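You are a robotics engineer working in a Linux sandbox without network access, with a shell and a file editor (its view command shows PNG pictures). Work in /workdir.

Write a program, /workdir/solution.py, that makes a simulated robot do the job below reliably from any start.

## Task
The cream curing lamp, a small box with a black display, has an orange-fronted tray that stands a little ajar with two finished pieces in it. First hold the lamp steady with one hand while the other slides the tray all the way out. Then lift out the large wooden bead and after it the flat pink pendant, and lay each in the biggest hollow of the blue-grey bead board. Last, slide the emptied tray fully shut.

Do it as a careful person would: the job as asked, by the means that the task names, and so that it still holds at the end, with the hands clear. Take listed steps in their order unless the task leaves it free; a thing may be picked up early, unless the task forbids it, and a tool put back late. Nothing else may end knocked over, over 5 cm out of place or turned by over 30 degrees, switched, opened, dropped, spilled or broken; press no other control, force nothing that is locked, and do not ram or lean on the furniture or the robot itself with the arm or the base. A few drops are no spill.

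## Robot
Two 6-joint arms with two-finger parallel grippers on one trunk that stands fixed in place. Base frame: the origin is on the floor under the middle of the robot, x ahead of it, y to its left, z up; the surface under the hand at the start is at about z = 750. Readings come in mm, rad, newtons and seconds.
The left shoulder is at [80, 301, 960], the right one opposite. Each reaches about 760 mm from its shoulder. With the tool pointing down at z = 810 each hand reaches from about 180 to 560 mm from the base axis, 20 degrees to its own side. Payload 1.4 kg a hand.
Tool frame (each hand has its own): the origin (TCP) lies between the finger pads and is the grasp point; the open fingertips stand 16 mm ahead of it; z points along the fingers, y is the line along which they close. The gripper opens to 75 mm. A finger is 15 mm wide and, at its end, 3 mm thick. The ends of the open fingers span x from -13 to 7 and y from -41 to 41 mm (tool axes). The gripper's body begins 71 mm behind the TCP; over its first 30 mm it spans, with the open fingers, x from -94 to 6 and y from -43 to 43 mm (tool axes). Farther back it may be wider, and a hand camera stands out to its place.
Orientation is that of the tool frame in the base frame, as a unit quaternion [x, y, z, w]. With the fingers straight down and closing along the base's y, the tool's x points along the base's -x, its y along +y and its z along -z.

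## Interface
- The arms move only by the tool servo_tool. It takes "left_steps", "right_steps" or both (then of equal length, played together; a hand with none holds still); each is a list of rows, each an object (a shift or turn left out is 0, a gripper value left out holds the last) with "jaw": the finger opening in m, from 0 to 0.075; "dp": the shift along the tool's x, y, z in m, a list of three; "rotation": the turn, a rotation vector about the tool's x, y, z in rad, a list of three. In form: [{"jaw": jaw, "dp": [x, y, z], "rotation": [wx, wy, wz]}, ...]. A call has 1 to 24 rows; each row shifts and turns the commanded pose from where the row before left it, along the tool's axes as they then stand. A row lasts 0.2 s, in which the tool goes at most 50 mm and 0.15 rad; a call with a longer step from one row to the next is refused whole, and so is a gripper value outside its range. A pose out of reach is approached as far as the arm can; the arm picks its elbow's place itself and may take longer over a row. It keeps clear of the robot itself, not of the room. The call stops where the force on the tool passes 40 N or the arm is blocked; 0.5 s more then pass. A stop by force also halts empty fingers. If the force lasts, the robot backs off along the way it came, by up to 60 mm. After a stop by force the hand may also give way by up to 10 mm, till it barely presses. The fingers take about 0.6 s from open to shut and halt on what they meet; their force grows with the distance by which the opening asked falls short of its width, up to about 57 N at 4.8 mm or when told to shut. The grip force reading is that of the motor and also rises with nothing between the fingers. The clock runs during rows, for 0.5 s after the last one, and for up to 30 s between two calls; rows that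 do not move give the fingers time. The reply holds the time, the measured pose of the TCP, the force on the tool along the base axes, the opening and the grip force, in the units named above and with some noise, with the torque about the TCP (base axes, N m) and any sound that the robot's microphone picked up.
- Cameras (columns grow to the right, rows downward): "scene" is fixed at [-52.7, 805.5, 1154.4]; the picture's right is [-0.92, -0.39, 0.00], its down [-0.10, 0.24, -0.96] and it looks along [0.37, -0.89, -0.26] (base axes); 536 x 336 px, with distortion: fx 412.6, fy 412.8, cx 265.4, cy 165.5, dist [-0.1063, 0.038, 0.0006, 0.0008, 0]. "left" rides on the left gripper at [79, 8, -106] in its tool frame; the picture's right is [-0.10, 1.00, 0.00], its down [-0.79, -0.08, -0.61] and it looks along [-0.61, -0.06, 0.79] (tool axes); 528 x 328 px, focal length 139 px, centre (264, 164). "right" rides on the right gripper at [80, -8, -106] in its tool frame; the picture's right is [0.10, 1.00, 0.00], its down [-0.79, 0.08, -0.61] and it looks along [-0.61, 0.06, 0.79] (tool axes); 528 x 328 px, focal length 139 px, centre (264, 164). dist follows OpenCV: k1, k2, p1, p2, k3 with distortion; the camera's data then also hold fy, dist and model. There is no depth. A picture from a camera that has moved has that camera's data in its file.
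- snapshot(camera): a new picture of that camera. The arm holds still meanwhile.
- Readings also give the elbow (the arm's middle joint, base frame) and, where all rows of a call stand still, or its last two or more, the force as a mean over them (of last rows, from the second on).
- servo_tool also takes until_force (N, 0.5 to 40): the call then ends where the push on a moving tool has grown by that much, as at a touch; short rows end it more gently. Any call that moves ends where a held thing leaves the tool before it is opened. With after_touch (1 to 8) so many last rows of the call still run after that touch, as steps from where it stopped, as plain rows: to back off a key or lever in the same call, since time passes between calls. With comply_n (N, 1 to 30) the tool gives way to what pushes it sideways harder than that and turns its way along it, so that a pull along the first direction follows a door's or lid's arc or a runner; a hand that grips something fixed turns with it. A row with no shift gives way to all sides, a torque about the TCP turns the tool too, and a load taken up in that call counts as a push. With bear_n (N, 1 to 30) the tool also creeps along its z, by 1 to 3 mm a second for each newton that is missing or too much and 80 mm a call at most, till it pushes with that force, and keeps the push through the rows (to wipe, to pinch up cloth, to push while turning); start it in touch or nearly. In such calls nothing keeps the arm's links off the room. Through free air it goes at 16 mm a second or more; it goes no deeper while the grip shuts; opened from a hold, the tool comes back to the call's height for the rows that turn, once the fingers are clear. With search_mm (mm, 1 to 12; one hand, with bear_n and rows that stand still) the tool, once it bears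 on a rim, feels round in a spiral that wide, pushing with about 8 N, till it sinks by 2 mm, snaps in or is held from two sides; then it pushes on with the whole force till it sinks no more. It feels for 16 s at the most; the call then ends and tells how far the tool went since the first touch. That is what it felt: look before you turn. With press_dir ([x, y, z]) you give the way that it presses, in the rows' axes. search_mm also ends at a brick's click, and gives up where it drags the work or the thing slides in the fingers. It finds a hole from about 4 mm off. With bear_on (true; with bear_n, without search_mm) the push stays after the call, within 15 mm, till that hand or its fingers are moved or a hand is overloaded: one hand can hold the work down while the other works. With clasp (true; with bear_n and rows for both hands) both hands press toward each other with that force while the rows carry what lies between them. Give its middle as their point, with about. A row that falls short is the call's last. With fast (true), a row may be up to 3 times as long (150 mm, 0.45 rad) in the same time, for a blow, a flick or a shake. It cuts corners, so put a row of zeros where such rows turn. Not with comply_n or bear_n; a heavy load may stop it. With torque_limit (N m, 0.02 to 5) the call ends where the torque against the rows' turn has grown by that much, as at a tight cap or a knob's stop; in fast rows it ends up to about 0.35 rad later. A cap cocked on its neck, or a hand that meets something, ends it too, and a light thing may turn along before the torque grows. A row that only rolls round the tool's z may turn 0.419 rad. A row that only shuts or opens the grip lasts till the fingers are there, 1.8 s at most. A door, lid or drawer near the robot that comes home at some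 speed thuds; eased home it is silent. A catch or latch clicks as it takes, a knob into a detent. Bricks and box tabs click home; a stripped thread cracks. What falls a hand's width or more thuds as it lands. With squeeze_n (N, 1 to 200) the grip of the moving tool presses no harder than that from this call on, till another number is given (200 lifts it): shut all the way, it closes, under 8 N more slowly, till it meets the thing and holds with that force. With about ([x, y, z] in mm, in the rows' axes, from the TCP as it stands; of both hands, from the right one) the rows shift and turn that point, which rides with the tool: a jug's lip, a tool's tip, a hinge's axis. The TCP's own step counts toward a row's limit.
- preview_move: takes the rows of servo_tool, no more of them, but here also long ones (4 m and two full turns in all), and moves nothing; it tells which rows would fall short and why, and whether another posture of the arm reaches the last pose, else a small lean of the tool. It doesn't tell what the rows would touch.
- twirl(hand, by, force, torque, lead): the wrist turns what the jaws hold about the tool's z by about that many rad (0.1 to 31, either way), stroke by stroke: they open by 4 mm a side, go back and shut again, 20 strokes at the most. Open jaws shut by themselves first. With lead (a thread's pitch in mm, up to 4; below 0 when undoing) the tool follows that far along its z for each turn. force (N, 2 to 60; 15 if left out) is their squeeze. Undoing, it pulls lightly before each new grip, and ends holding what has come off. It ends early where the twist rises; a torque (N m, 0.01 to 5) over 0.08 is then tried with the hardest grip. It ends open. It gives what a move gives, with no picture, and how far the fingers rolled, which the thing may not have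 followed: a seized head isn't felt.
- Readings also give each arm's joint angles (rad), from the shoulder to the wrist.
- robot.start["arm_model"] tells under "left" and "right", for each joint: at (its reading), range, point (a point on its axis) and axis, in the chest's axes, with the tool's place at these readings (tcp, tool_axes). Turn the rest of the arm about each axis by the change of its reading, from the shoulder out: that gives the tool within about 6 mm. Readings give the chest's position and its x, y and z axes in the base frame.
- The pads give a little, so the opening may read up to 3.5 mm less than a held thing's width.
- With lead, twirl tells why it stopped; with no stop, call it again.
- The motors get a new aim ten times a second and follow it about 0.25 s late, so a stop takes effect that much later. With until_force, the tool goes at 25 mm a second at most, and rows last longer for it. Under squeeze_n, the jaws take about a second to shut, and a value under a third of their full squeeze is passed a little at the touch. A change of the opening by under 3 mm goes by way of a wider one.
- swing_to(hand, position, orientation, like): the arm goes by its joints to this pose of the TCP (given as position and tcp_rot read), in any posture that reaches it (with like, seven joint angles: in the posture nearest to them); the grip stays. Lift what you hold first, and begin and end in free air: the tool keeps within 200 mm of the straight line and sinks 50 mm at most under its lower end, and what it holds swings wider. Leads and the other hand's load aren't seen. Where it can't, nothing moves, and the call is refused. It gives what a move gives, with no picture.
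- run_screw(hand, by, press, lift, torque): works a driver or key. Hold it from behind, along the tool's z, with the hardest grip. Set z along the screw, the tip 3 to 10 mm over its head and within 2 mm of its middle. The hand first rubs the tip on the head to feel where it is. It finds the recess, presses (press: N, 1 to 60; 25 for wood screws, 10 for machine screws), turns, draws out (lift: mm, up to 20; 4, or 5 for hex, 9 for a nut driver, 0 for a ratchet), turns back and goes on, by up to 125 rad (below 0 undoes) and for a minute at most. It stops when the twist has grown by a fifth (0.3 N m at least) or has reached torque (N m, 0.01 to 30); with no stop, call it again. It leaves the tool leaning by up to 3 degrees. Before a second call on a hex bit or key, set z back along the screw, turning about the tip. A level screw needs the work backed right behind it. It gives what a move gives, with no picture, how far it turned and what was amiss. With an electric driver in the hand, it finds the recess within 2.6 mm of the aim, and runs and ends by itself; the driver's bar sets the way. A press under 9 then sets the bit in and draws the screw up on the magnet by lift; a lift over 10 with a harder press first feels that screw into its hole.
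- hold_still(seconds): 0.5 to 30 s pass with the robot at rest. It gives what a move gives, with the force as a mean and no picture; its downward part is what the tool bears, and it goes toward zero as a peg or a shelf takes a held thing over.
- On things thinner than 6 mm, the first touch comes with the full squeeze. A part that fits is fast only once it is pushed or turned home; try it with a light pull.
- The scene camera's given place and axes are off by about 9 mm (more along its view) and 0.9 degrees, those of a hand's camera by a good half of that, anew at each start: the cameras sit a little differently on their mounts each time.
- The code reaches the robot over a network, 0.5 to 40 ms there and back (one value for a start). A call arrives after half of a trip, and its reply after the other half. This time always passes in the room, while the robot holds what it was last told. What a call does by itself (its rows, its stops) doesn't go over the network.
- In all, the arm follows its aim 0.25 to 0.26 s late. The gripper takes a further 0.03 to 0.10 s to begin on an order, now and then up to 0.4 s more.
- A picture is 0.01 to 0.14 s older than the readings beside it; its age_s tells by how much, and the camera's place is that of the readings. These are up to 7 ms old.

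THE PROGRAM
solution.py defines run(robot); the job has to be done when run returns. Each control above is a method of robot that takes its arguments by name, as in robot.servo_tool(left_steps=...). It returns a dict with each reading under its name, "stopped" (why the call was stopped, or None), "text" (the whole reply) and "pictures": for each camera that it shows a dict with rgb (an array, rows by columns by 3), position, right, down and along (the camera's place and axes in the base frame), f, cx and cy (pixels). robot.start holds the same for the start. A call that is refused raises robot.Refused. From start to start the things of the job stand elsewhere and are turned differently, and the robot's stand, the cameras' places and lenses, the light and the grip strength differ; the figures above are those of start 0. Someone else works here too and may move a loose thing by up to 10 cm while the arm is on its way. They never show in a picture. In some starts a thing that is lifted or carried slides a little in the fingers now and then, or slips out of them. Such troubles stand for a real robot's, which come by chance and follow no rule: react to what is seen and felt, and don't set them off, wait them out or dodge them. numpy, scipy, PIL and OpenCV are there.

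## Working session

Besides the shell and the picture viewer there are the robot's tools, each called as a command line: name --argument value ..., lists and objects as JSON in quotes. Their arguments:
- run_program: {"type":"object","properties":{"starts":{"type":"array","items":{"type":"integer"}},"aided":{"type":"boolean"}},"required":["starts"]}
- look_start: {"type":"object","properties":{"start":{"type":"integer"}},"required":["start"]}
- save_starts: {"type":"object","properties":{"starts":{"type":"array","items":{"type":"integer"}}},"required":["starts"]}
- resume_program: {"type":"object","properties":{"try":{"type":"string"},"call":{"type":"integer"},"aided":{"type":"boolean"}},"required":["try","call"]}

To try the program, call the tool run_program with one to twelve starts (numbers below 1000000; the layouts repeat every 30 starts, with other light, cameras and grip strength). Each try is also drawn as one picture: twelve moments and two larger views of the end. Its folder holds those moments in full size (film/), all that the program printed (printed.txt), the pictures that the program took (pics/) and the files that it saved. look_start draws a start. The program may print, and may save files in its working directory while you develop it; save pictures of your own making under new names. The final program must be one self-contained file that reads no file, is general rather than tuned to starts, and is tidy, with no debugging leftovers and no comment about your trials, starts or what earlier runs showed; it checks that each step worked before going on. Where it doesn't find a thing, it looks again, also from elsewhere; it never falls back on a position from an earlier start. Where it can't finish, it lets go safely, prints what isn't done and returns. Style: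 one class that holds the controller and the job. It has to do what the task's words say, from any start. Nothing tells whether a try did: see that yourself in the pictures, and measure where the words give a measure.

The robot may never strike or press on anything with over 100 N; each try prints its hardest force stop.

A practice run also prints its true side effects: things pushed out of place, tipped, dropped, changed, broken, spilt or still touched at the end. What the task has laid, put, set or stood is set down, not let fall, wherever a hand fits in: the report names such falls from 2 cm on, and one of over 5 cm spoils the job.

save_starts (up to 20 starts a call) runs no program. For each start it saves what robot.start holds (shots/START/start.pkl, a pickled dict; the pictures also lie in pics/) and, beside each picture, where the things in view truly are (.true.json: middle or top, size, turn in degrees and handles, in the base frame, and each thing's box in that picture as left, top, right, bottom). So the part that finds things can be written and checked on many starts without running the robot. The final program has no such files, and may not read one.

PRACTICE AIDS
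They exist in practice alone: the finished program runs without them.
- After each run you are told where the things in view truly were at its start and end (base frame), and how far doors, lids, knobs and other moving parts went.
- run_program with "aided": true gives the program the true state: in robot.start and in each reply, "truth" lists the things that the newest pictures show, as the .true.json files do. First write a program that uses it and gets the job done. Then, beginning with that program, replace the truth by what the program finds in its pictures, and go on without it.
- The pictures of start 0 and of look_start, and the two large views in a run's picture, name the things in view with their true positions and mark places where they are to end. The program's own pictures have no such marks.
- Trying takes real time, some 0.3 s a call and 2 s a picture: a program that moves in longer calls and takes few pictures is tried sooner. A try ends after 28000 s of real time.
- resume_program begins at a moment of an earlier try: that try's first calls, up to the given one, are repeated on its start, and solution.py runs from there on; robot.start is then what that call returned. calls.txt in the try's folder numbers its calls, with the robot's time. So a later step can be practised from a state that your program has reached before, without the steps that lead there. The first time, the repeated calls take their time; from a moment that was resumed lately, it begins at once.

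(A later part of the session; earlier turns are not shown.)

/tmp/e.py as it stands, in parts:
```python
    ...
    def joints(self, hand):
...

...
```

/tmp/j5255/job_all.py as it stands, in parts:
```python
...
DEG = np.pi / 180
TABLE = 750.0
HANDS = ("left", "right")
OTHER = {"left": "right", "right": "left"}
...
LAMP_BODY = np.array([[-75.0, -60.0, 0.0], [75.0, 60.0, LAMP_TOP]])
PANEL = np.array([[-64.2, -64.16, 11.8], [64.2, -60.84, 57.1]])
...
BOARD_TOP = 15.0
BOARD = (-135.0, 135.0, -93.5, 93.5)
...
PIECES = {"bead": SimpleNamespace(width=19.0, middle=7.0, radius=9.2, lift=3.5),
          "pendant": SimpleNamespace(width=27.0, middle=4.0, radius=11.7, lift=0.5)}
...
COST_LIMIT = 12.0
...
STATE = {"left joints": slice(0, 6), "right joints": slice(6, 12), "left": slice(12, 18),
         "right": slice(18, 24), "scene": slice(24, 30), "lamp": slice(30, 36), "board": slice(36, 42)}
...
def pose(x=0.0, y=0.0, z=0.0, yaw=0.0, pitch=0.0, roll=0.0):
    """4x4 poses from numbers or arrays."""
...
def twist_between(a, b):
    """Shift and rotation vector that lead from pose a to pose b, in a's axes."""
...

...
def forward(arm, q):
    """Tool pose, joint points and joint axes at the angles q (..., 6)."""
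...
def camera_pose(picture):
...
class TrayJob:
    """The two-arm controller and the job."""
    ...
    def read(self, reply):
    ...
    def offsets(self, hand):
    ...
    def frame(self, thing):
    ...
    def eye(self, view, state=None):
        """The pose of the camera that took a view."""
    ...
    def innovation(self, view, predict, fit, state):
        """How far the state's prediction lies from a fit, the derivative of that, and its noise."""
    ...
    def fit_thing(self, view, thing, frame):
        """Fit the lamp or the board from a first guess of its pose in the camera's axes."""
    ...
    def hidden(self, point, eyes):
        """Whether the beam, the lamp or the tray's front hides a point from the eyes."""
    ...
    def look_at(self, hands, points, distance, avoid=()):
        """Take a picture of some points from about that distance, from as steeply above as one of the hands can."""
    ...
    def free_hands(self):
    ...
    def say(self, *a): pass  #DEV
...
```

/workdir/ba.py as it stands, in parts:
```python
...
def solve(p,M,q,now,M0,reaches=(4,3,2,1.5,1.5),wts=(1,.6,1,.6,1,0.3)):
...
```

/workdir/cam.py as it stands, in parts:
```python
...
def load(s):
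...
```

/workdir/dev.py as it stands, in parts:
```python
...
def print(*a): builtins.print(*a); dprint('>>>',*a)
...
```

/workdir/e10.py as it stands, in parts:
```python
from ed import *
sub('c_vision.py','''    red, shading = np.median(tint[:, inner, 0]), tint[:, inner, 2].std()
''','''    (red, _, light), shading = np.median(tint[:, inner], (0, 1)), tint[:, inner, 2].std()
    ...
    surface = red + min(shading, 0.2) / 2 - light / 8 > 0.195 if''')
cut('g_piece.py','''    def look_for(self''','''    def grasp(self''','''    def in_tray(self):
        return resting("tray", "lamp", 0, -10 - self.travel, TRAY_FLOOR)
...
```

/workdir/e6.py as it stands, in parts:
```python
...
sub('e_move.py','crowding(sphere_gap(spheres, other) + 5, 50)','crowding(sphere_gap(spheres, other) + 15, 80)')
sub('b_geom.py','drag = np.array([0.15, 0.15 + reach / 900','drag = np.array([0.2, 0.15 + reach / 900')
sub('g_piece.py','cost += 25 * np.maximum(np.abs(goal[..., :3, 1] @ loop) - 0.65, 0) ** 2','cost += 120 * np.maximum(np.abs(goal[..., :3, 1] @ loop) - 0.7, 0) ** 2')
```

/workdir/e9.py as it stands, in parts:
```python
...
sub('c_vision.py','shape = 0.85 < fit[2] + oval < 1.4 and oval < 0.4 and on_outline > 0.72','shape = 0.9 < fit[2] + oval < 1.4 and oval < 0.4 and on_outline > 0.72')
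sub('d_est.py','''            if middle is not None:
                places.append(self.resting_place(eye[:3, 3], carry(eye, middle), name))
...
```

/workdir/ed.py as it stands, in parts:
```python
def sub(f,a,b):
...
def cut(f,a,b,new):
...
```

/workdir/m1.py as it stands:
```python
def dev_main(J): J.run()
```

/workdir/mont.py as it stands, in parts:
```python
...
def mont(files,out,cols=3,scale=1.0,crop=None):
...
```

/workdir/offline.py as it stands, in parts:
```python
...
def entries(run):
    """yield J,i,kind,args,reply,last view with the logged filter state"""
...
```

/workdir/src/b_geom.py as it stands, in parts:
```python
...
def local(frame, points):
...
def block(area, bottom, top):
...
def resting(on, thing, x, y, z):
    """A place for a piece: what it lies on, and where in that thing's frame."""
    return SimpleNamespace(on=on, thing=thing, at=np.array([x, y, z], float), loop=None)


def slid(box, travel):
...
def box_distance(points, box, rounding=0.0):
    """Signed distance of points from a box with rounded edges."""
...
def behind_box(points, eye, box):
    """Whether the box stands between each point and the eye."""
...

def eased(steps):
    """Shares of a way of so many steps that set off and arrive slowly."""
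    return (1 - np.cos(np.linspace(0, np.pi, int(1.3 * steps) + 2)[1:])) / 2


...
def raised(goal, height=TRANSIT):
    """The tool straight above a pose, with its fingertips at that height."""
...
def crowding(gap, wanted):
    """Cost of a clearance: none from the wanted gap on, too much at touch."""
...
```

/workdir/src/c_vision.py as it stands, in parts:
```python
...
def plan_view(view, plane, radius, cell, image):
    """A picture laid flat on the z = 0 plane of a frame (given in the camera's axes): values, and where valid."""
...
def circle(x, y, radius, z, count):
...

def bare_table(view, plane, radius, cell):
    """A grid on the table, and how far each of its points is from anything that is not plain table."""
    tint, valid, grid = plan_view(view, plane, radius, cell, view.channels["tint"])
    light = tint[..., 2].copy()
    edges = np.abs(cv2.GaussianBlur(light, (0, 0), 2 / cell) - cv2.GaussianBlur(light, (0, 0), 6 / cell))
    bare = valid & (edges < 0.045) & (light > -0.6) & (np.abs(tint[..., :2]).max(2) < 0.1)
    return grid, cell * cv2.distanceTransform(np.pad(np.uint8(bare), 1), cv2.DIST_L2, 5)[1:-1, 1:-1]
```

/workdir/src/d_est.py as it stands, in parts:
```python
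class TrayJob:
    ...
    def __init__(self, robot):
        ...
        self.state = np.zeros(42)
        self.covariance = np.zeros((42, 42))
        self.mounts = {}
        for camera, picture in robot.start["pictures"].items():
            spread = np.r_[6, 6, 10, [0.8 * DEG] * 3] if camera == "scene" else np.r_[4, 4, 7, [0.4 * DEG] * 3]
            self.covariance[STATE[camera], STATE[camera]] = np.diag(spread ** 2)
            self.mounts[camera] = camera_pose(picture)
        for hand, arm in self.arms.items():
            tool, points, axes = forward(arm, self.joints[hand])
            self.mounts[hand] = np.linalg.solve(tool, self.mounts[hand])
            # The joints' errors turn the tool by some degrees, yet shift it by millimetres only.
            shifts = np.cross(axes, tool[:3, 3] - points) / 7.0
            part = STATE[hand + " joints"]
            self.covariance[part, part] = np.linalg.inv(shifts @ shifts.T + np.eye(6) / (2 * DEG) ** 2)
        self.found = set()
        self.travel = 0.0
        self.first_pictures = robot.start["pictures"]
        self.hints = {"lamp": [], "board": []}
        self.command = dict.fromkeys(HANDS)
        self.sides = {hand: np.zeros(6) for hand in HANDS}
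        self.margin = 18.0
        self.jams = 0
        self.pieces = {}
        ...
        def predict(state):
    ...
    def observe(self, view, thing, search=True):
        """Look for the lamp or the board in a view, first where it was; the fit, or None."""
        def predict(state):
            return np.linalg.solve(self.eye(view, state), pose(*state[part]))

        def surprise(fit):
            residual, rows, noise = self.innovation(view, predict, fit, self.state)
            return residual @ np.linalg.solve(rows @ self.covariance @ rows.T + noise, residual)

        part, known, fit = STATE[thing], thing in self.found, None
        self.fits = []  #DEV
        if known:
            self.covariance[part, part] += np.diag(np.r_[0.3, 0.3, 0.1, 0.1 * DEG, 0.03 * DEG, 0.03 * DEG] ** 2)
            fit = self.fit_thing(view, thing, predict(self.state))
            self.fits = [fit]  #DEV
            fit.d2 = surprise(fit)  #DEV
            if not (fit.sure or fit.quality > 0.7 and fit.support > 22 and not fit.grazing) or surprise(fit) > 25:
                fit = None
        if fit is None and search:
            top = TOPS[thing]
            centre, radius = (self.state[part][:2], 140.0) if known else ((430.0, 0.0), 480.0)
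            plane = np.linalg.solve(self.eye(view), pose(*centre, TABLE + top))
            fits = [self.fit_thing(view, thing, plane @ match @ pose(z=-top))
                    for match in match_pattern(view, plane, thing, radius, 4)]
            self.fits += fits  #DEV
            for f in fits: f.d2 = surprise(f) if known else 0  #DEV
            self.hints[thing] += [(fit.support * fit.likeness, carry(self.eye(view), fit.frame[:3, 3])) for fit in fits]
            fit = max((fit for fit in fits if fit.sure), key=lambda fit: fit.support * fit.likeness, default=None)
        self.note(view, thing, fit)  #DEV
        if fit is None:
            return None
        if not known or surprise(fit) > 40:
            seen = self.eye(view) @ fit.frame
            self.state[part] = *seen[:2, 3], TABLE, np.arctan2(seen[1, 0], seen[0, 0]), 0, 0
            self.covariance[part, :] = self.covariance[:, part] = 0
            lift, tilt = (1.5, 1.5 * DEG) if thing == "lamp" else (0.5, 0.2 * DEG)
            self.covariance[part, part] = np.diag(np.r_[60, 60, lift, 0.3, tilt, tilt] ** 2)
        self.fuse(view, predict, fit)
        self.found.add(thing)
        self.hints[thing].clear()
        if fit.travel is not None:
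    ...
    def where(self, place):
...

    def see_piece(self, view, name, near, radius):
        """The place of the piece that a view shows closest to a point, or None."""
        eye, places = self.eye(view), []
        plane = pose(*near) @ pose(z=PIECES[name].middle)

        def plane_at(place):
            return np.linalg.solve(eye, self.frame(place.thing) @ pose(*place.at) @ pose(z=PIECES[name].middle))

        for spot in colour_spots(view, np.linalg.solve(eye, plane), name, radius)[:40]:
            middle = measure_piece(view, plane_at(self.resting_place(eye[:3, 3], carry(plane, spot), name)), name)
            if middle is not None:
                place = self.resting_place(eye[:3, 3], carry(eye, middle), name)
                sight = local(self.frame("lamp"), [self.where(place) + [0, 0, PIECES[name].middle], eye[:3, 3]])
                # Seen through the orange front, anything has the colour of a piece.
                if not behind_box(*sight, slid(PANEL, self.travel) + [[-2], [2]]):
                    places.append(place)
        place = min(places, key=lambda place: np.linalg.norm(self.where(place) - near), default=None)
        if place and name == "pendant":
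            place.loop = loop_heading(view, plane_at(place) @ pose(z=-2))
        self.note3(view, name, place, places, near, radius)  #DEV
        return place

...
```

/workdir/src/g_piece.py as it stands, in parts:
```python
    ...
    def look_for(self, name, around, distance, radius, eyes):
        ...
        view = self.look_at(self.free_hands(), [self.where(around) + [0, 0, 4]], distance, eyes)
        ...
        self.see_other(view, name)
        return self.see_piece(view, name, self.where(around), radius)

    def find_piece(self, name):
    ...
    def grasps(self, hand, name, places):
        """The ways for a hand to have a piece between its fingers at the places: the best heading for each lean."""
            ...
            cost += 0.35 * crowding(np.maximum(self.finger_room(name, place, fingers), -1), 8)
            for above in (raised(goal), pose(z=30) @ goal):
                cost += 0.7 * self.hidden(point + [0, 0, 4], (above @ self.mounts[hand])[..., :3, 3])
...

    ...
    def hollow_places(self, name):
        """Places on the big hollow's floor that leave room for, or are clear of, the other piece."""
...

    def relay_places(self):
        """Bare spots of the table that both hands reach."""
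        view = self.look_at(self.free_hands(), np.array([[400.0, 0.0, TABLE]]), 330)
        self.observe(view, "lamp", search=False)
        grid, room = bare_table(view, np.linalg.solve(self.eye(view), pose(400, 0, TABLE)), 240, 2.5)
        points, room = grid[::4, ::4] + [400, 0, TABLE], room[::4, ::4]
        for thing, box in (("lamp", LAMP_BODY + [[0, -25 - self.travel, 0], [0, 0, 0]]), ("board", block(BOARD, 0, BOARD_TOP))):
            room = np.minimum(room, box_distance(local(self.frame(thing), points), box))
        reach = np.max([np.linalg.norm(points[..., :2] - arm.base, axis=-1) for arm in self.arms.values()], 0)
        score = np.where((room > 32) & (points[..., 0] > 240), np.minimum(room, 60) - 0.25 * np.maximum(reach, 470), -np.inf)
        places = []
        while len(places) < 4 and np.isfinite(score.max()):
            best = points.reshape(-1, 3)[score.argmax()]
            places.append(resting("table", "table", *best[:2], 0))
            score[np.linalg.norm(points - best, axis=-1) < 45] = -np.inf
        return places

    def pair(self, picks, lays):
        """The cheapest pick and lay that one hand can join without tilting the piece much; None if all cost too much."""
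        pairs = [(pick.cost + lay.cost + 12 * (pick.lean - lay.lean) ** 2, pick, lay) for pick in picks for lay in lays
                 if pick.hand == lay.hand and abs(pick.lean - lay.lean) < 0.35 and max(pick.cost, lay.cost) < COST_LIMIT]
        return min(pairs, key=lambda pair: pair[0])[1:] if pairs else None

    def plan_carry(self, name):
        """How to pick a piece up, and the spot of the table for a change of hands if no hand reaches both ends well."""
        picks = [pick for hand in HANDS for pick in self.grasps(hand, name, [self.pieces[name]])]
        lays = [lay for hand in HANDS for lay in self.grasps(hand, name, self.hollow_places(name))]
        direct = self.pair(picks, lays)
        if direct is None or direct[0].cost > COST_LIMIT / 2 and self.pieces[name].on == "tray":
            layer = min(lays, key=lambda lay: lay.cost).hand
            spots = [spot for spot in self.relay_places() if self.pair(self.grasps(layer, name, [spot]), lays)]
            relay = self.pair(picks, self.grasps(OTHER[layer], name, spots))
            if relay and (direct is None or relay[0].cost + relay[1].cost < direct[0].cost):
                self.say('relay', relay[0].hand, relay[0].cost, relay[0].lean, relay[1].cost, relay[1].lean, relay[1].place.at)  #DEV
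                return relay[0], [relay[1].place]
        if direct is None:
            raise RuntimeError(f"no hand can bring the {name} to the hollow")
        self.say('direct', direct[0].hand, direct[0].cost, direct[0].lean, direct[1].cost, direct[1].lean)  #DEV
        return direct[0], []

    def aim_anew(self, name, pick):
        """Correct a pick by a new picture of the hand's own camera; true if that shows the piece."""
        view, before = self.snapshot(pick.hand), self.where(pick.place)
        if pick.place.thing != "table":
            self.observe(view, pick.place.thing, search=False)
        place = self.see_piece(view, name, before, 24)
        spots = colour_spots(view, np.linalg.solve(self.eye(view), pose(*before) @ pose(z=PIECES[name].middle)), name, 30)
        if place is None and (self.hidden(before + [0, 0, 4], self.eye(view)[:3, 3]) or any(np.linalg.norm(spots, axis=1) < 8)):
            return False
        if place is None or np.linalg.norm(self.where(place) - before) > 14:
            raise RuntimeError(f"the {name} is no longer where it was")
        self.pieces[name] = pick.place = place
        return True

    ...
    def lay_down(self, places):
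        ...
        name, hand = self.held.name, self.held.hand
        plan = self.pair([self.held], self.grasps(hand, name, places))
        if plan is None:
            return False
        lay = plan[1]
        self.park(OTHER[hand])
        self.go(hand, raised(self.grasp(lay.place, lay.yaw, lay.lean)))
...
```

View /tmp/a.png

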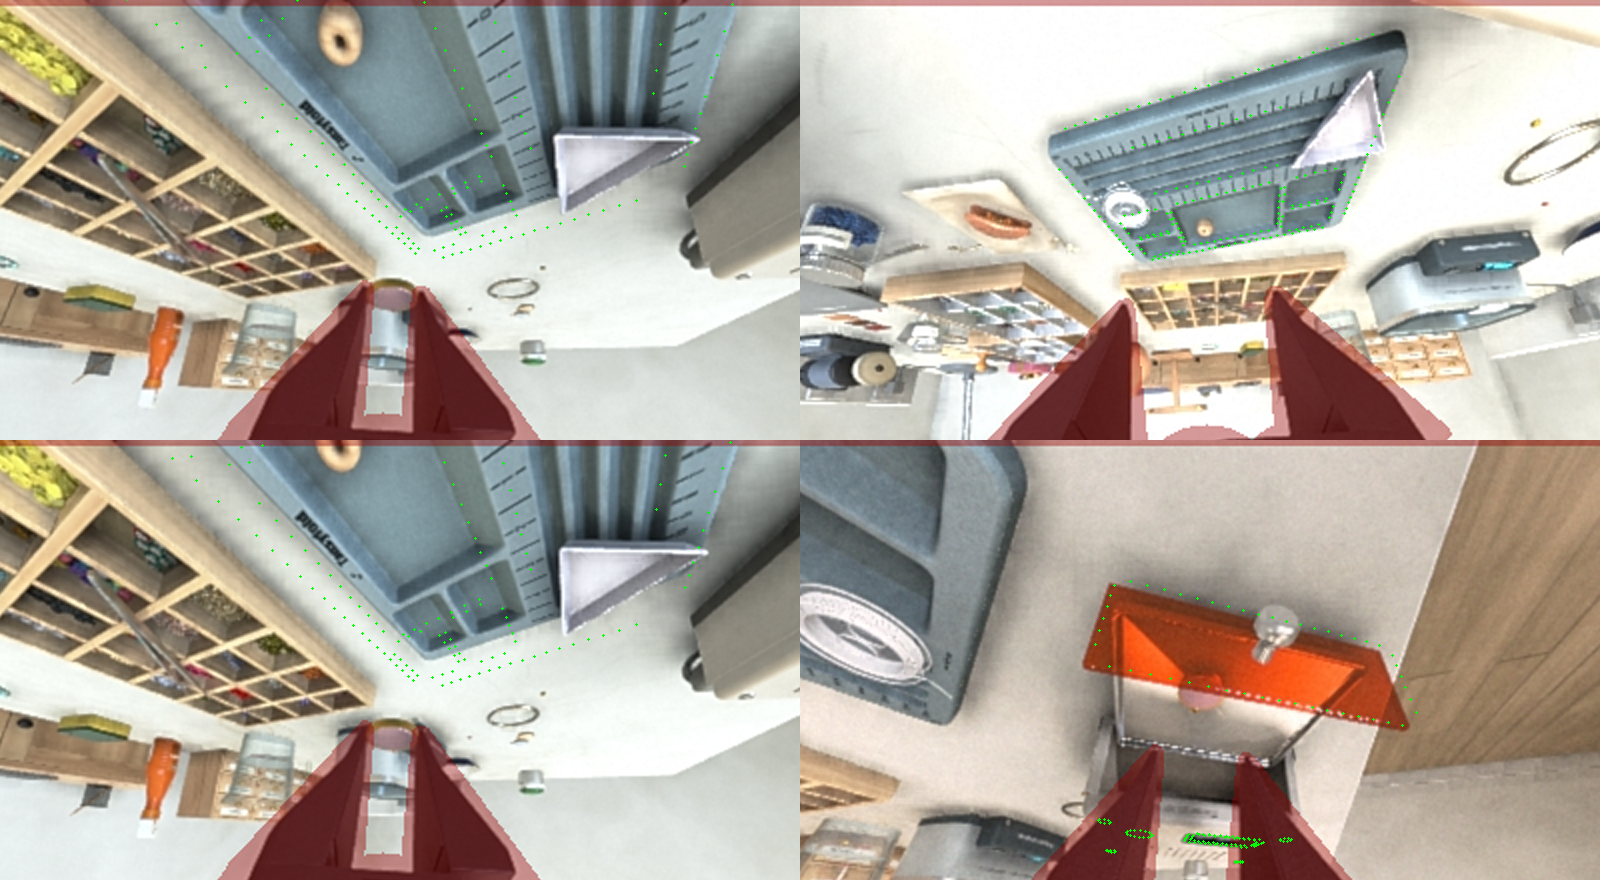

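```bash
cd /workdir && cat > t35.py <<'EOF'
from offline import *
run=sys.argv[1]; rng=np.random.default_rng(0)
for J,i,n,k,r,v in entries(run):
    if n=='state' and v is not None and v.camera=='right' and k['thing']=='board' and 'board' in J.found:
        pred=np.linalg.solve(J.eye(v),J.frame('board'))
        fits=[J.fit_thing(v,'board',pred)]
        if not k['ok']: fits+=[J.fit_thing(v,'board',pred@pose(x,y)) for x in(-16,0,16) for y in(-16,0,16)]
        f=max(fits,key=lambda f:f.support)
        pr=lambda s:np.linalg.solve(J.eye(v,s),J.frame('board'))
        res,rows,noise=J.innovation(v,pr,f,J.state); A=rows[:,STATE['right joints']]; W=np.linalg.inv(noise+np.diag([1,1,1,0,0,0]))
        dq=-np.linalg.solve(A.T@W@A+np.eye(6)/(3*DEG)**2,A.T@W@res)
        print(i,k['ok'],'%.2f/%d/%.2f'%(f.quality,f.support,f.likeness),'res',res[:3],res[3:]/DEG,'dq',dq/DEG,'q',v.joints/DEG,'off',J.offsets('right')/DEG)
EOF
python3 t35.py 019_start14
```

```text
12 True 0.78/75/0.52 res [  3.9  -2.3 -14.9] [0.5 0.7 0.2] dq [-0.3 -1.5  5.7 -3.9 -0.4  0.1] q [16.6 52.5 45.5 60.7 94.8  2.9] off [-0.9 -2.7  1.1 -2.4 -1.7  4.1]
91 True 0.80/71/0.54 res [ 0.8 -0.3 -0.6] [0.5 0.3 0.1] dq [-0.  -0.9  1.9 -1.3 -0.  -0.1] q [ 10.8  60.2  41.7  53.9  86.3 -14.2] off [ 1.2 -0.2 -0.  -3.4 -1.5  4.4]
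94 True 0.74/60/0.49 res [1.2 2.7 0.5] [ 0.   0.  -0.1] dq [-0.3  0.2 -0.5  0.3 -0.1 -0.2] q [ 11.1  62.6  51.7  41.4  86.3 -13.9] off [ 1.2 -0.2  0.  -3.5 -1.5  4.3]
112 True 0.82/72/0.54 res [ 1.3  1.2 -2. ] [ 0.6 -0.  -0.1] dq [ 0.  -0.6  1.5 -1.2  0.5 -0. ] q [ 12.2  58.4  46.   50.5  86.2 -13.7] off [ 1.2  0.  -0.5 -3.1 -1.7  4.3]
143 False 0.87/48/0.50 res [-8.2  6.9 13. ] [1.4 2.4 0.7] dq [-0.3 -1.1 -0.1 -1.2 -0.9 -0.4] q [15.1 67.  31.  51.3 91.5 -4. ] off [ 1.2  0.1 -0.6 -3.1 -1.7  4.2]
157 False 0.87/44/0.49 res [-9.5  9.2 14.7] [1.6 2.7 0.6] dq [-0.3 -1.1 -0.4 -1.4 -0.9 -0.4] q [15.1 66.8 30.  51.3 91.  -4.1] off [ 1.2  0.2 -0.8 -3.  -1.7  4.2]
171 False 0.88/48/0.53 res [-5.9  7.6 12.2] [1.3 2.4 0.6] dq [-0.4 -1.3  0.3 -1.2 -0.9 -0.5] q [15.2 66.4 30.6 51.5 91.  -4. ] off [ 1.2  0.2 -0.8 -3.  -1.7  4.2]
176 False 0.61/45/0.51 res [ 5.2 -3.9 -2.1] [-0.4 -0.4 -0.1] dq [-0.1 -1.1  2.6 -0.8 -0.   0.1] q [15.2 66.7 48.1 36.6 91.3 -4.5] off [ 1.2  0.2 -0.7 -3.  -1.6  4.2]
178 False 0.68/50/0.50 res [ 2.1 -1.2 -0.6] [ 0.6  0.2 -0.1] dq [ 0.1 -1.4  3.  -1.9  0.4  0. ] q [15.2 66.7 48.1 36.6 91.3 -4.5] off [ 1.2  0.2 -0.7 -3.  -1.6  4.2]
197 False 0.25/19/0.05 res [22.4 -1.   1.7] [4.2 0.2 1. ] dq [-0.4 -6.4 10.6 -4.   1.  -2. ] q [ 15.5  55.2  49.3  44.   87.4 -10.4] off [ 1.2  0.1 -0.7 -3.  -1.6  4.2]
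203 True 0.86/79/0.51 res [-0.9  1.1 -0.1] [-0.2  0.  -0.5] dq [-0.1  0.5 -0.8  0.4 -0.   0.3] q [ 24.5  45.6  51.2  60.2 113.3  32.1] off [ 1.2  0.1 -0.7 -3.1 -1.6  4.2]
209 True 0.83/61/0.53 res [ 1.3 -1.5 -1.2] [0.4 0.3 0.7] dq [ 0.  -1.1  2.3 -1.4 -0.3 -0.4] q [16.1 59.2 44.1 46.6 95.1  1.3] off [ 1.2  0.1 -0.6 -3.2 -1.6  4.3]
243 True 0.79/70/0.56 res [ 1.7  2.1 -1.3] [0.6 0.2 0. ] dq [-0.2 -0.8  1.8 -1.4  0.1 -0.2] q [11.5 57.2 47.7 49.2 91.5 -3.9] off [ 1.2  0.5 -1.4 -2.8 -1.7  4.2]
249 True 0.85/59/0.46 res [ 3.  -0.5  0.1] [-0.4 -0.1  0. ] dq [-0.3 -0.2  0.2  0.4 -0.3 -0.1] q [ 14.   58.6  44.6  50.5  74.1 -31.6] off [ 1.2  0.6 -1.4 -2.8 -1.7  4.2]
```

```bash
cd /workdir && python3 - <<'EOF'
from offline import *
log=pickle.load(open('runs/019_start14/log.pkl','rb')); J=TrayJob(SimpleNamespace(start=log[0][2]))
print(J.arms['right'].limits/DEG)
for i in list(range(86,92))+list(range(138,146))+list(range(153,158))+list(range(168,178)):
    n,k,r=log[i]
    if n in('state','note','piece'): continue
    J.read(r); s=''
    if 'right' in r.get('pictures',{}):
        p=r['pictures']['right']; tool=camera_pose(p)@np.linalg.inv(J.mounts['right']); d=twist_between(forward(J.arms['right'],J.joints['right'])[0],tool); s=f"pic {d[:3]} {d[3:]/DEG} age {p.get('age_s')}"
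    print(i,n,[(a,len(b)) for a,b in k.items() if isinstance(b,list)],r.get('time_s'),J.joints['right']/DEG if 'right_position' in r else '',r.get('right_contact_force',''),r.get('right_torque',''),s)
EOF
```

```text
[[-148.  -88.    2.  -88.    2. -118.]
 [ 173.  118.  175.   88.  178.  118.]]
87 servo_tool [('right_steps', 5)] 111.1 [45.3 54.9 66.2 39.5 91.2 -4.4] [-2.2, -2.0, -2.0] [0.09, -0.07, -0.02] 
88 servo_tool [('right_steps', 8)] 113.2 [45.2 51.4 57.1 52.1 91.2 -4.5] [-1.9, -2.0, -2.7] [0.06, -0.05, 0.0] 
89 servo_tool [('right_steps', 12)] 116.3 [ 10.8  60.2  41.7  53.9  86.3 -14.2] [-5.3, -0.5, 0.4] [-0.01, 0.01, -0.12] 
90 snapshot [] None    pic [0.3 0.2 0. ] [ 0.  -0.  -0.1] age 0.039
139 servo_tool [('right_steps', 6)] 164.0 [42.3 56.1 65.9 33.5 96.9  5.1] [-0.1, -1.3, -1.5] [0.07, -0.02, -0.01] 
140 servo_tool [('right_steps', 8)] 166.1 [42.3 51.9 57.5 46.  96.9  5. ] [-1.2, -1.5, -3.2] [0.06, -0.05, -0.03] 
141 servo_tool [('right_steps', 11)] 169.0 [15.1 67.  31.  51.3 91.5 -4. ] [7.9, 2.8, 1.5] [-0.07, 0.11, -0.04] 
142 snapshot [] None    pic [ 0.6 -0.4  0.2] [ 0.   0.1 -0. ] age 0.019
144 snapshot [] None    
154 servo_tool [('left_steps', 22)] 187.6 [-33.8  -8.7 109.7  73.6  91.8  -4.9] [1.1, -0.8, -0.2] [0.0, -0.07, -0.01] 
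155 servo_tool [('right_steps', 23)] 192.7 [15.1 66.8 30.  51.3 91.  -4.1] [6.2, 1.3, 2.9] [0.0, 0.1, 0.04] 
156 snapshot [] None    pic [0.6 0.3 0.3] [-0.   0.1 -0.1] age 0.033
168 servo_tool [('left_steps', 22)] 211.3 [-33.6  -8.6 109.8  73.7  91.9  -4.8] [2.5, -0.5, 0.4] [0.0, -0.02, -0.07] 
169 servo_tool [('right_steps', 23)] 216.4 [15.2 66.4 30.6 51.5 91.  -4. ] [3.9, 0.5, 2.7] [-0.03, 0.14, 0.11] 
170 snapshot [] None    pic [ 0.8 -0.5  0.3] [ 0.1  0.1 -0.1] age 0.026
172 snapshot [] None    
174 servo_tool [('right_steps', 8)] 219.1 [15.2 66.7 48.1 36.6 91.3 -4.5] [-13.4, -4.5, 0.4] [0.02, 0.0, 0.04] 
175 snapshot [] None    pic [-0.   0.5 -0.1] [ 0.1 -0.  -0.1] age 0.036
177 snapshot [] None    pic [-2.7  0.2 -1. ] [ 0.1 -0.4 -0.1] age 0.049
```

```bash
cd /workdir && cat > t36.py <<'EOF'
"""cache the fits of runs: every fuse of the filter, with multi-start where the live fit failed"""
from offline import *
for run in sys.argv[1:]:
    out=[]; lastv=None; prev=None
    TrayJob.fuse0=getattr(TrayJob,'fuse0',TrayJob.fuse)
    fing=[]
    def fuse(s,view,predict,fit): fing.append((view.camera,view.joints,'fingers',fit.frame,fit.covariance,True,0)); TrayJob.fuse0(s,view,predict,fit)
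    TrayJob.fuse=fuse
    for J,i,n,k,r,v in entries(run):
        out+=fing; fing.clear()
        if n=='state' and k['thing'] in J.found:
            th=k['thing']
            if k['ok'] and v.camera=='left' and i<8: continue
            pred=np.linalg.solve(J.eye(v),J.frame(th)); f=J.fit_thing(v,th,pred)
            good=lambda f:f.sure or f.quality>.7 and f.support>22 and not f.grazing
            multi=False
            if i>7 and not good(f) and f.expected>30 and not f.grazing and v.camera!='scene':
                f=max([J.fit_thing(v,th,pose(pitch=a*DEG,roll=b*DEG)@pred) for a,b in((4,0),(-4,0),(0,4),(0,-4))],key=lambda f:f.support); multi=True
            if i>7 and good(f): out.append((v.camera,v.joints,th,f.frame,f.covariance,k['ok'],i))
            if multi: print(run,i,th,'multi',good(f),'%.2f/%d/%.2f'%(f.quality,f.support,f.likeness))
    log=pickle.load(open(f'runs/{run}/log.pkl','rb')); st=log[0][2]
    pickle.dump((out,{k:v for k,v in st.items()},[r['state'] for n,k,r in log if n=='state'][-1]),open(f'/tmp/fits_{run}.pkl','wb'))
EOF
L=$(ls runs | grep "^01[789]_"); (python3 t36.py $(echo "$L" | sed -n '1~2p') > /tmp/a.txt 2>&1 & python3 t36.py $(echo "$L" | sed -n '2~2p') > /tmp/b.txt 2>&1; wait); cat /tmp/a.txt /tmp/b.txt | grep -c "multi False"; cat /tmp/a.txt /tmp/b.txt | grep -v "multi False"
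```

```text
26
017_start0 12 board multi True 0.83/80/0.55
018_start10 23 lamp multi True 0.96/84/0.93
019_start19 19 lamp multi True 0.85/75/0.76
019_start19 23 lamp multi True 0.96/84/0.71
017_start1 12 board multi True 0.89/93/0.50
017_start1 15 lamp multi True 0.96/81/0.94
018_start7 20 lamp multi True 0.95/84/0.92
019_start14 19 lamp multi True 0.90/79/0.94
019_start14 143 board multi True 0.87/48/0.49
019_start14 157 board multi True 0.86/44/0.49
019_start14 171 board multi True 0.87/47/0.52
019_start18 21 lamp multi True 0.68/60/0.96
```

```bash
cd /workdir && cat > t37.py <<'EOF'
from offline import *
D={f[10:-4]:pickle.load(open(f,'rb')) for f in sorted(glob.glob('/tmp/fits_*.pkl'))}
def shape(J,hand,q,shift):
    tool,points,axes=forward(J.arms[hand],q); S=np.cross(axes,tool[:3,3]-points)/shift
    return np.linalg.inv(S@S.T+np.eye(6)/(2*DEG)**2)
def trial(k,shift,sat,verbose=False):
    LL=[];D2=[]
    for run,(obs,start,_) in D.items():
        J=TrayJob(SimpleNamespace(start=start)); last={}; n=0
        for cam,q,th,frame,cov,ok,i in obs:
            v=SimpleNamespace(camera=cam,joints=q); fit=SimpleNamespace(frame=frame,covariance=cov)
            if th=='fingers':
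                J.fuse(v,lambda s:np.linalg.inv(J.mounts[cam]@pose(*s[STATE[cam]])),fit); continue
            part=STATE[th]; pr=lambda s:np.linalg.solve(J.eye(v,s),pose(*s[part]))
            if cam!='scene':
                d=np.linalg.norm(q-last.get(cam,q)); last[cam]=q; P=STATE[cam+' joints']
                J.covariance[P,P]+=k**2*min(d/sat,1)*shape(J,cam,q,shift)
            if th not in J.found:
                seen=J.eye(v)@frame; J.state[part]=*seen[:2,3],TABLE,np.arctan2(seen[1,0],seen[0,0]),0,0
                lift,tilt=(1.5,1.5*DEG) if th=='lamp' else (.5,.2*DEG); J.covariance[part,part]=np.diag(np.r_[60,60,lift,.3,tilt,tilt]**2); J.found.add(th)
            else:
                J.covariance[part,part]+=np.diag(np.r_[0.3,0.3,0.1,0.1*DEG,0.03*DEG,0.03*DEG]**2)
                r,rows,noise=J.innovation(v,pr,fit,J.state); S=rows@J.covariance@rows.T+noise; d2=r@np.linalg.solve(S,r)
                if i>30 and cam!='scene':
                    D2.append(d2); LL.append(-.5*np.linalg.slogdet(S)[1]-6*np.log1p(d2/6))
                    if verbose and d2>20: print(run,i,th,round(d2))
            J.fuse(v,pr,fit)
    print(k,shift,sat,'LL %.2f'%np.mean(LL),'d2',np.percentile(D2,[50,90,99,100]),len(LL),flush=True)
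for a in sys.argv[1:]: trial(*eval(a))
EOF
(python3 t37.py 0,7,1 .1,7,1 .2,7,1 .3,7,1 > /tmp/a.txt 2>&1 & python3 t37.py .2,14,1 .2,4,1 .2,7,.3 .15,14,.5,1 > /tmp/b.txt 2>&1; wait); cat /tmp/a.txt /tmp/b.txt
```

```text
0 7 1 LL 10.31 d2 [  4.4  12.6  86.8 380.2] 545
0.1 7 1 LL 10.03 d2 [  3.5   9.8  59.1 188.4] 545
0.2 7 1 LL 9.47 d2 [  2.6   7.3  42.8 104.4] 545
0.3 7 1 LL 8.88 d2 [ 2.   5.7 33.9 88.6] 545
0.2 14 1 LL 9.19 d2 [ 2.   5.7 33.6 93.9] 545
0.2 4 1 LL 9.62 d2 [  3.    8.6  50.2 156.3] 545
0.2 7 0.3 LL 9.24 d2 [  2.3   6.7  42.3 104.4] 545
017_start20 167 lamp 51
018_start6 475 lamp 104
018_start6 656 lamp 63
018_start6 676 lamp 80
018_start9 32 lamp 44
018_start9 39 lamp 21
019_start14 143 board 54
019_start14 203 board 33
019_start14 220 lamp 21
019_start17 123 lamp 21
0.15 14 0.5 LL 9.43 d2 [  2.2   6.3  39.1 104.2] 545
```

```bash
cd /workdir && cat > e11.py <<'EOF'
from ed import *
# joint error shape as a function
sub('b_geom.py','''def eased(steps):''','''def joint_errors(arm, q):
    """Covariance of errors of the joints that turn the tool by some degrees, yet shift it by millimetres only."""
    tool, points, axes = forward(arm, q)
    shifts = np.cross(axes, tool[:3, 3] - points) / 7.0
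    return np.linalg.inv(shifts @ shifts.T + np.eye(6) / (2 * DEG) ** 2)


def eased(steps):''')
cut('d_est.py','''            tool, points, axes = forward(arm, self.joints[hand])''','''        self.found = set()''','''            self.mounts[hand] = np.linalg.solve(forward(arm, self.joints[hand])[0], self.mounts[hand])
            self.covariance[STATE[hand + " joints"], STATE[hand + " joints"]] = joint_errors(arm, self.joints[hand])
''')
cut('d_est.py','''        part, known, fit = STATE[thing]''','''        if fit is None and search:''','''        part, known, fit = STATE[thing], thing in self.found, None
        drift = np.diag(np.r_[0.3, 0.3, 0.1, 0.1 * DEG, 0.03 * DEG, 0.03 * DEG] ** 2)
        self.fits = []  #DEV
        if known:
            self.covariance[part, part] += drift
            fit = self.fit_thing(view, thing, predict(self.state))
            self.fits = [fit]  #DEV
            fit.d2 = surprise(fit)  #DEV
            if not (fit.sure or fit.quality > 0.7 and fit.support > 22 and not fit.grazing) or surprise(fit) > 25:
                # The play of the joints may have turned the camera by some degrees.
                turns = pose(pitch=[0.07, -0.07, 0, 0], roll=[0, 0, 0.07, -0.07]) if fit.expected > 35 else []
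                fits = [fit] + [self.fit_thing(view, thing, turn @ predict(self.state)) for turn in turns]
                fit = max((fit for fit in fits if fit.sure or fit.quality > 0.8 and fit.support > 35 and not fit.grazing),
                          key=lambda fit: fit.support, default=None)
                if fit: fit.d2 = surprise(fit); self.fits.append(fit)  #DEV
''')
sub('d_est.py','''        if not known or surprise(fit) > 40:
''','''        if known and surprise(fit) > 25:
            # Allow for that play, and for a nudge of the thing; what is still a surprise has been moved.
            self.covariance[part, part] += 100 * drift
            if view.camera in HANDS:
                joints = STATE[view.camera + " joints"]
                self.covariance[joints, joints] += 0.2 * joint_errors(self.arms[view.camera], view.joints)
        if not known or surprise(fit) > 25:
''')
sub('d_est.py','''                sight = local(self.frame("lamp"), [self.where(place) + [0, 0, PIECES[name].middle], eye[:3, 3]])
                # Seen through the orange front, anything has the colour of a piece.
                if not behind_box(*sight, slid(PANEL, self.travel) + [[-2], [2]]):
                    places.append(place)
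''','''                places += [place] * (not self.veiled(view, name, place))
''')
sub('d_est.py','''    def see_piece(self''','''    def veiled(self, view, name, place):
        """Whether the orange front, which lends its colour to all behind it, covers some of a piece at that place."""
        disc = self.where(place) + circle(0, 0, 0.6 * PIECES[name].radius, PIECES[name].middle, 8)[:, :3]
        lamp = self.frame("lamp")
        return behind_box(local(lamp, disc), local(lamp, self.eye(view)[:3, 3]), slid(PANEL, self.travel) + [[-1], [1]]).any()

    def table_room(self, view, middle, radius, spared=0.0):
        """A function for how far points lie, seen from above, from the clutter that a view shows round a spot."""
        room = bare_table(view, np.linalg.solve(self.eye(view), pose(*middle)), radius, 2.5, spared)
        return lambda points: map_coordinates(room, np.moveaxis((points - middle + radius)[..., 1::-1] / 2.5, -1, 0), order=1)

    def see_piece(self''')
sub('c_vision.py','''def bare_table(view, plane, radius, cell):
    """A grid on the table, and how far each of its points is from anything that is not plain table."""''','''def bare_table(view, plane, radius, cell, spared):
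    """How far each cell of a grid on the table is from anything but plain table and a spared disc in its middle."""''')
sub('c_vision.py','''    return grid, cell * cv2''','''    bare |= np.linalg.norm(grid, axis=-1) < spared
    return cell * cv2''')
sub('b_geom.py','loop=None)','loop=None, room=None)')
sub('g_piece.py','''        return self.see_piece(view, name, self.where(around), radius)
''','''        place = self.see_piece(view, name, self.where(around), radius)
        if place and place.on == "table":
            place.room = self.table_room(view, self.where(place), 150, PIECES[name].width + 3)
        return place
''')
sub('g_piece.py','''            for above in (raised(goal)''','''            if place.room:
                cost += 0.3 * crowding(np.maximum(place.room(fingers), fingers[..., 2] - TABLE - 55).min(-1), 25)
            for above in (raised(goal)''')
cut('g_piece.py','''    def relay_places(self''','''    def pair(self''','''    def relay_places(self):
        """Bare spots of the table that both hands reach."""
        middle = np.array([420.0, 0.0, TABLE])
        view = self.look_at(self.free_hands(), [middle], 330)
        self.observe(view, "lamp", search=False)
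        table_room = self.table_room(view, middle, 300)
        points = middle + np.mgrid[-170:171:10, -170:171:10, 0:1].reshape(3, -1).T
        room = table_room(points)
        for thing, box in (("lamp", LAMP_BODY + [[0, -25 - self.travel, 0], [0, 0, 0]]), ("board", block(BOARD, 0, BOARD_TOP))):
            room = np.minimum(room, box_distance(local(self.frame(thing), points), box))
        reach = np.max([np.linalg.norm(points[:, :2] - arm.base, axis=1) for arm in self.arms.values()], 0)
        score = np.where(room > 32, np.minimum(room, 70) - 0.3 * np.maximum(reach, 490), -np.inf)
        places = []
        while len(places) < 5 and np.isfinite(score.max()):
            best = points[score.argmax()]
            places.append(resting("table", "table", *best[:2], 0))
            places[-1].room = table_room
            score[np.linalg.norm(points - best, axis=1) < 45] = -np.inf
        return places

''')
cut('g_piece.py','''    def pair(self''','''    def aim_anew''','''    def pair(self, picks, lays):
        """The cheapest pick and lay that one hand can join without tilting the piece much; its cost is infinite if none can."""
        pairs = [SimpleNamespace(cost=pick.cost + lay.cost + 12 * (pick.lean - lay.lean) ** 2, pick=pick, lay=lay)
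                 for pick in picks for lay in lays
                 if pick.hand == lay.hand and abs(pick.lean - lay.lean) < 0.35 and max(pick.cost, lay.cost) < COST_LIMIT]
        return min(pairs, key=lambda pair: pair.cost, default=SimpleNamespace(cost=np.inf, pick=None, lay=None))

    def plan_carry(self, name):
        """How to pick a piece up, and the spot of the table for a change of hands if no hand reaches both ends well."""
        picks = [pick for hand in HANDS for pick in self.grasps(hand, name, [self.pieces[name]])]
        lays = [lay for hand in HANDS for lay in self.grasps(hand, name, self.hollow_places(name))]
        direct = self.pair(picks, lays)
        plans = [(direct.cost, direct.pick, [])]
        if direct.pick is None or direct.pick.cost > COST_LIMIT / 2 and self.pieces[name].on == "tray":
            layer = min(lays, key=lambda lay: lay.cost).hand
            for spot in self.relay_places():
                first = self.pair(picks, self.grasps(OTHER[layer], name, [spot]))
                second = self.pair(self.grasps(layer, name, [spot]), lays)
                room = spot.room(self.where(spot)[None])[0]
                plans.append((first.cost + second.cost + 0.6 * crowding(room, 70), first.pick, [spot]))
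                self.say('relay', spot.at, room, first.cost, second.cost)  #DEV
        cost, pick, relay = min(plans, key=lambda plan: plan[0])
        if np.isinf(cost):
            raise RuntimeError(f"no hand can bring the {name} to the hollow")
        self.say('carry', pick.hand, cost, pick.cost, pick.lean, relay and relay[0].at)  #DEV
        return pick, relay

''')
sub('g_piece.py','''        plan = self.pair([self.held], self.grasps(hand, name, places))
        if plan is None:
            return False
        lay = plan[1]
''','''        lay = self.pair([self.held], self.grasps(hand, name, places)).lay
        if lay is None:
            return False
''')
sub('g_piece.py','''        if place is None and (self.hidden(before + [0, 0, 4], self.eye(view)[:3, 3]) or any(np.linalg.norm(spots, axis=1) < 8)):
            return False
''','''        hidden = self.hidden(before + [0, 0, 4], self.eye(view)[:3, 3]) or self.veiled(view, name, pick.place)
        if place is None and (hidden or any(np.linalg.norm(spots, axis=1) < 8)):
            return False
''')
sub('g_piece.py','''        self.pieces[name] = pick.place = place
''','''        place.room = pick.place.room
        self.pieces[name] = pick.place = place
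''')
EOF
python3 e11.py; sh mk.sh m1.py
cat > t38.py <<'EOF'
from offline import *
ims=[]
for run in sys.argv[1:]:
  idx=[int(l[1:].split()[0]) for l in open(f'runs/{run}/dev.txt') if '] relay' in l][:1]
  for J,i,n,k,r,v in entries(run):
    if i in idx:
        J.look_at=lambda *a:v; J.observe=lambda *a,**k:None
        P=J.relay_places(); print(run,[(p.at[:2],round(float(p.room(J.where(p)[None])[0]))) for p in P])
        mid=np.array([420.,0,TABLE]); im,valid,grid=plan_view(v,np.linalg.solve(J.eye(v),pose(*mid)),300,1.25,v.picture['rgb'])
        room=P[0].room(grid+mid); im=im.copy(); im[room<1]=(im[room<1]*.6+[90,0,0]).astype(np.uint8)
        for p in P: cv2.circle(im,tuple(int(x) for x in (p.at[:2]-mid[:2]+300)/1.25),10,(0,160,0),2)
        ims.append(im[::-1].copy()); break
mont(ims,'/tmp/a.png',3,1)
EOF
grep -l "\] relay" runs/01[6-9]*/dev.txt; python3 t38.py 019_start13 018_start7
```

```text
runs/018_start7/dev.txt
runs/019_start13/dev.txt
019_start13 [(array([510.,  10.]), 72), (array([360., -70.]), 43), (array([560.,   0.]), 70), (array([320.,  40.]), 37), (array([470., -20.]), 42)]
018_start7 [(array([280.,  10.]), 73), (array([320.,  40.]), 79), (array([330., -20.]), 71), (array([370.,  10.]), 117), (array([370.,  60.]), 78)]
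```

View /tmp/a.png

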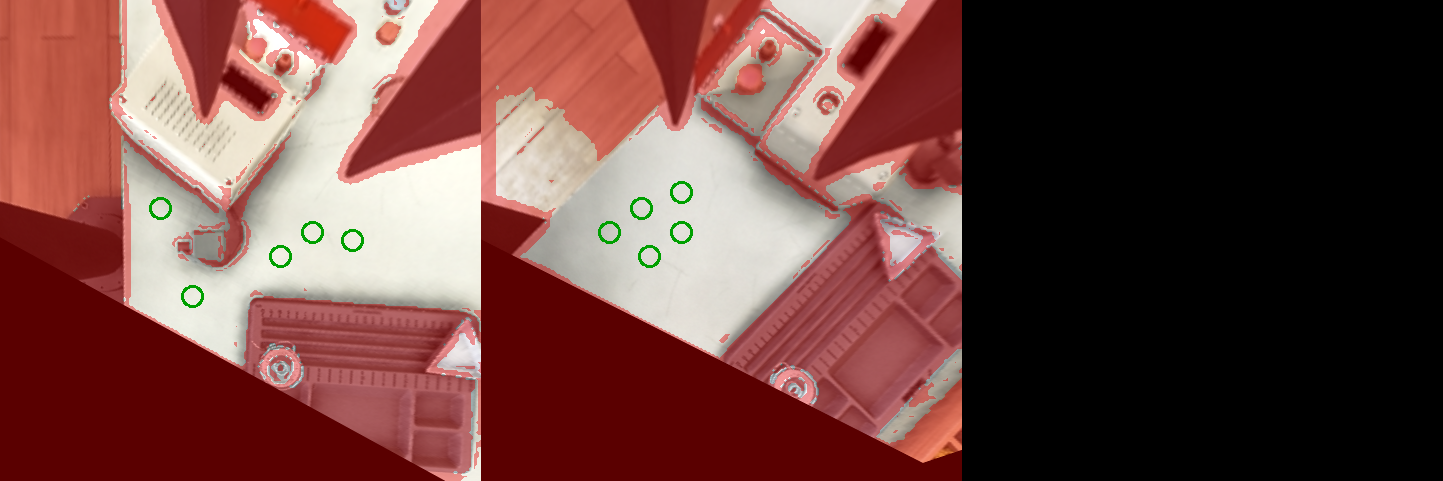

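```bash
cd /workdir && ls && wc -l src/*.py && cat mk.sh && cat src/m1.py && cat src/dev.py
```

```text
__pycache__
ba.py
base.py
cam.py
crop.py
dev.py
e1.py
e10.py
e11.py
e2.py
e3.py
e4.py
e5.py
e6.py
e7.py
e8.py
e9.py
ed.py
fake.py
fb.py
fit.py
g.py
kin.py
m1.py
m2.py
mk.sh
mont.py
offline.py
pics
plot.py
runs
sh.sh
shots
solution.py
src
src_bak1
src_bak2
src_bak3
start0
t.py
t1.py
t10.py
t11.py
t12.py
t13.py
t14.py
t15.py
t16.py
t17.py
t18.py
t19.py
t1b.py
t2.py
t20.py
t21.py
t22.py
t23.py
t24.py
t25.py
t26.py
t27.py
t28.py
t29.py
t3.py
t30.py
t31.py
t32.py
t33.py
t34.py
t35.py
t36.py
t37.py
t38.py
t4.py
t5.py
t6.py
t7.py
t8.py
t9.py
tab.py
   64 src/a_head.py
  199 src/b_geom.py
  319 src/c_vision.py
  259 src/d_est.py
  224 src/e_move.py
  240 src/f_tray.py
  288 src/g_piece.py
    4 src/z_tail.py
 1597 total
cat src/[a-y]_*.py dev.py $1 > solution.py; python3 -m py_compile solution.pycat: src/m1.py: No such file or directory
```

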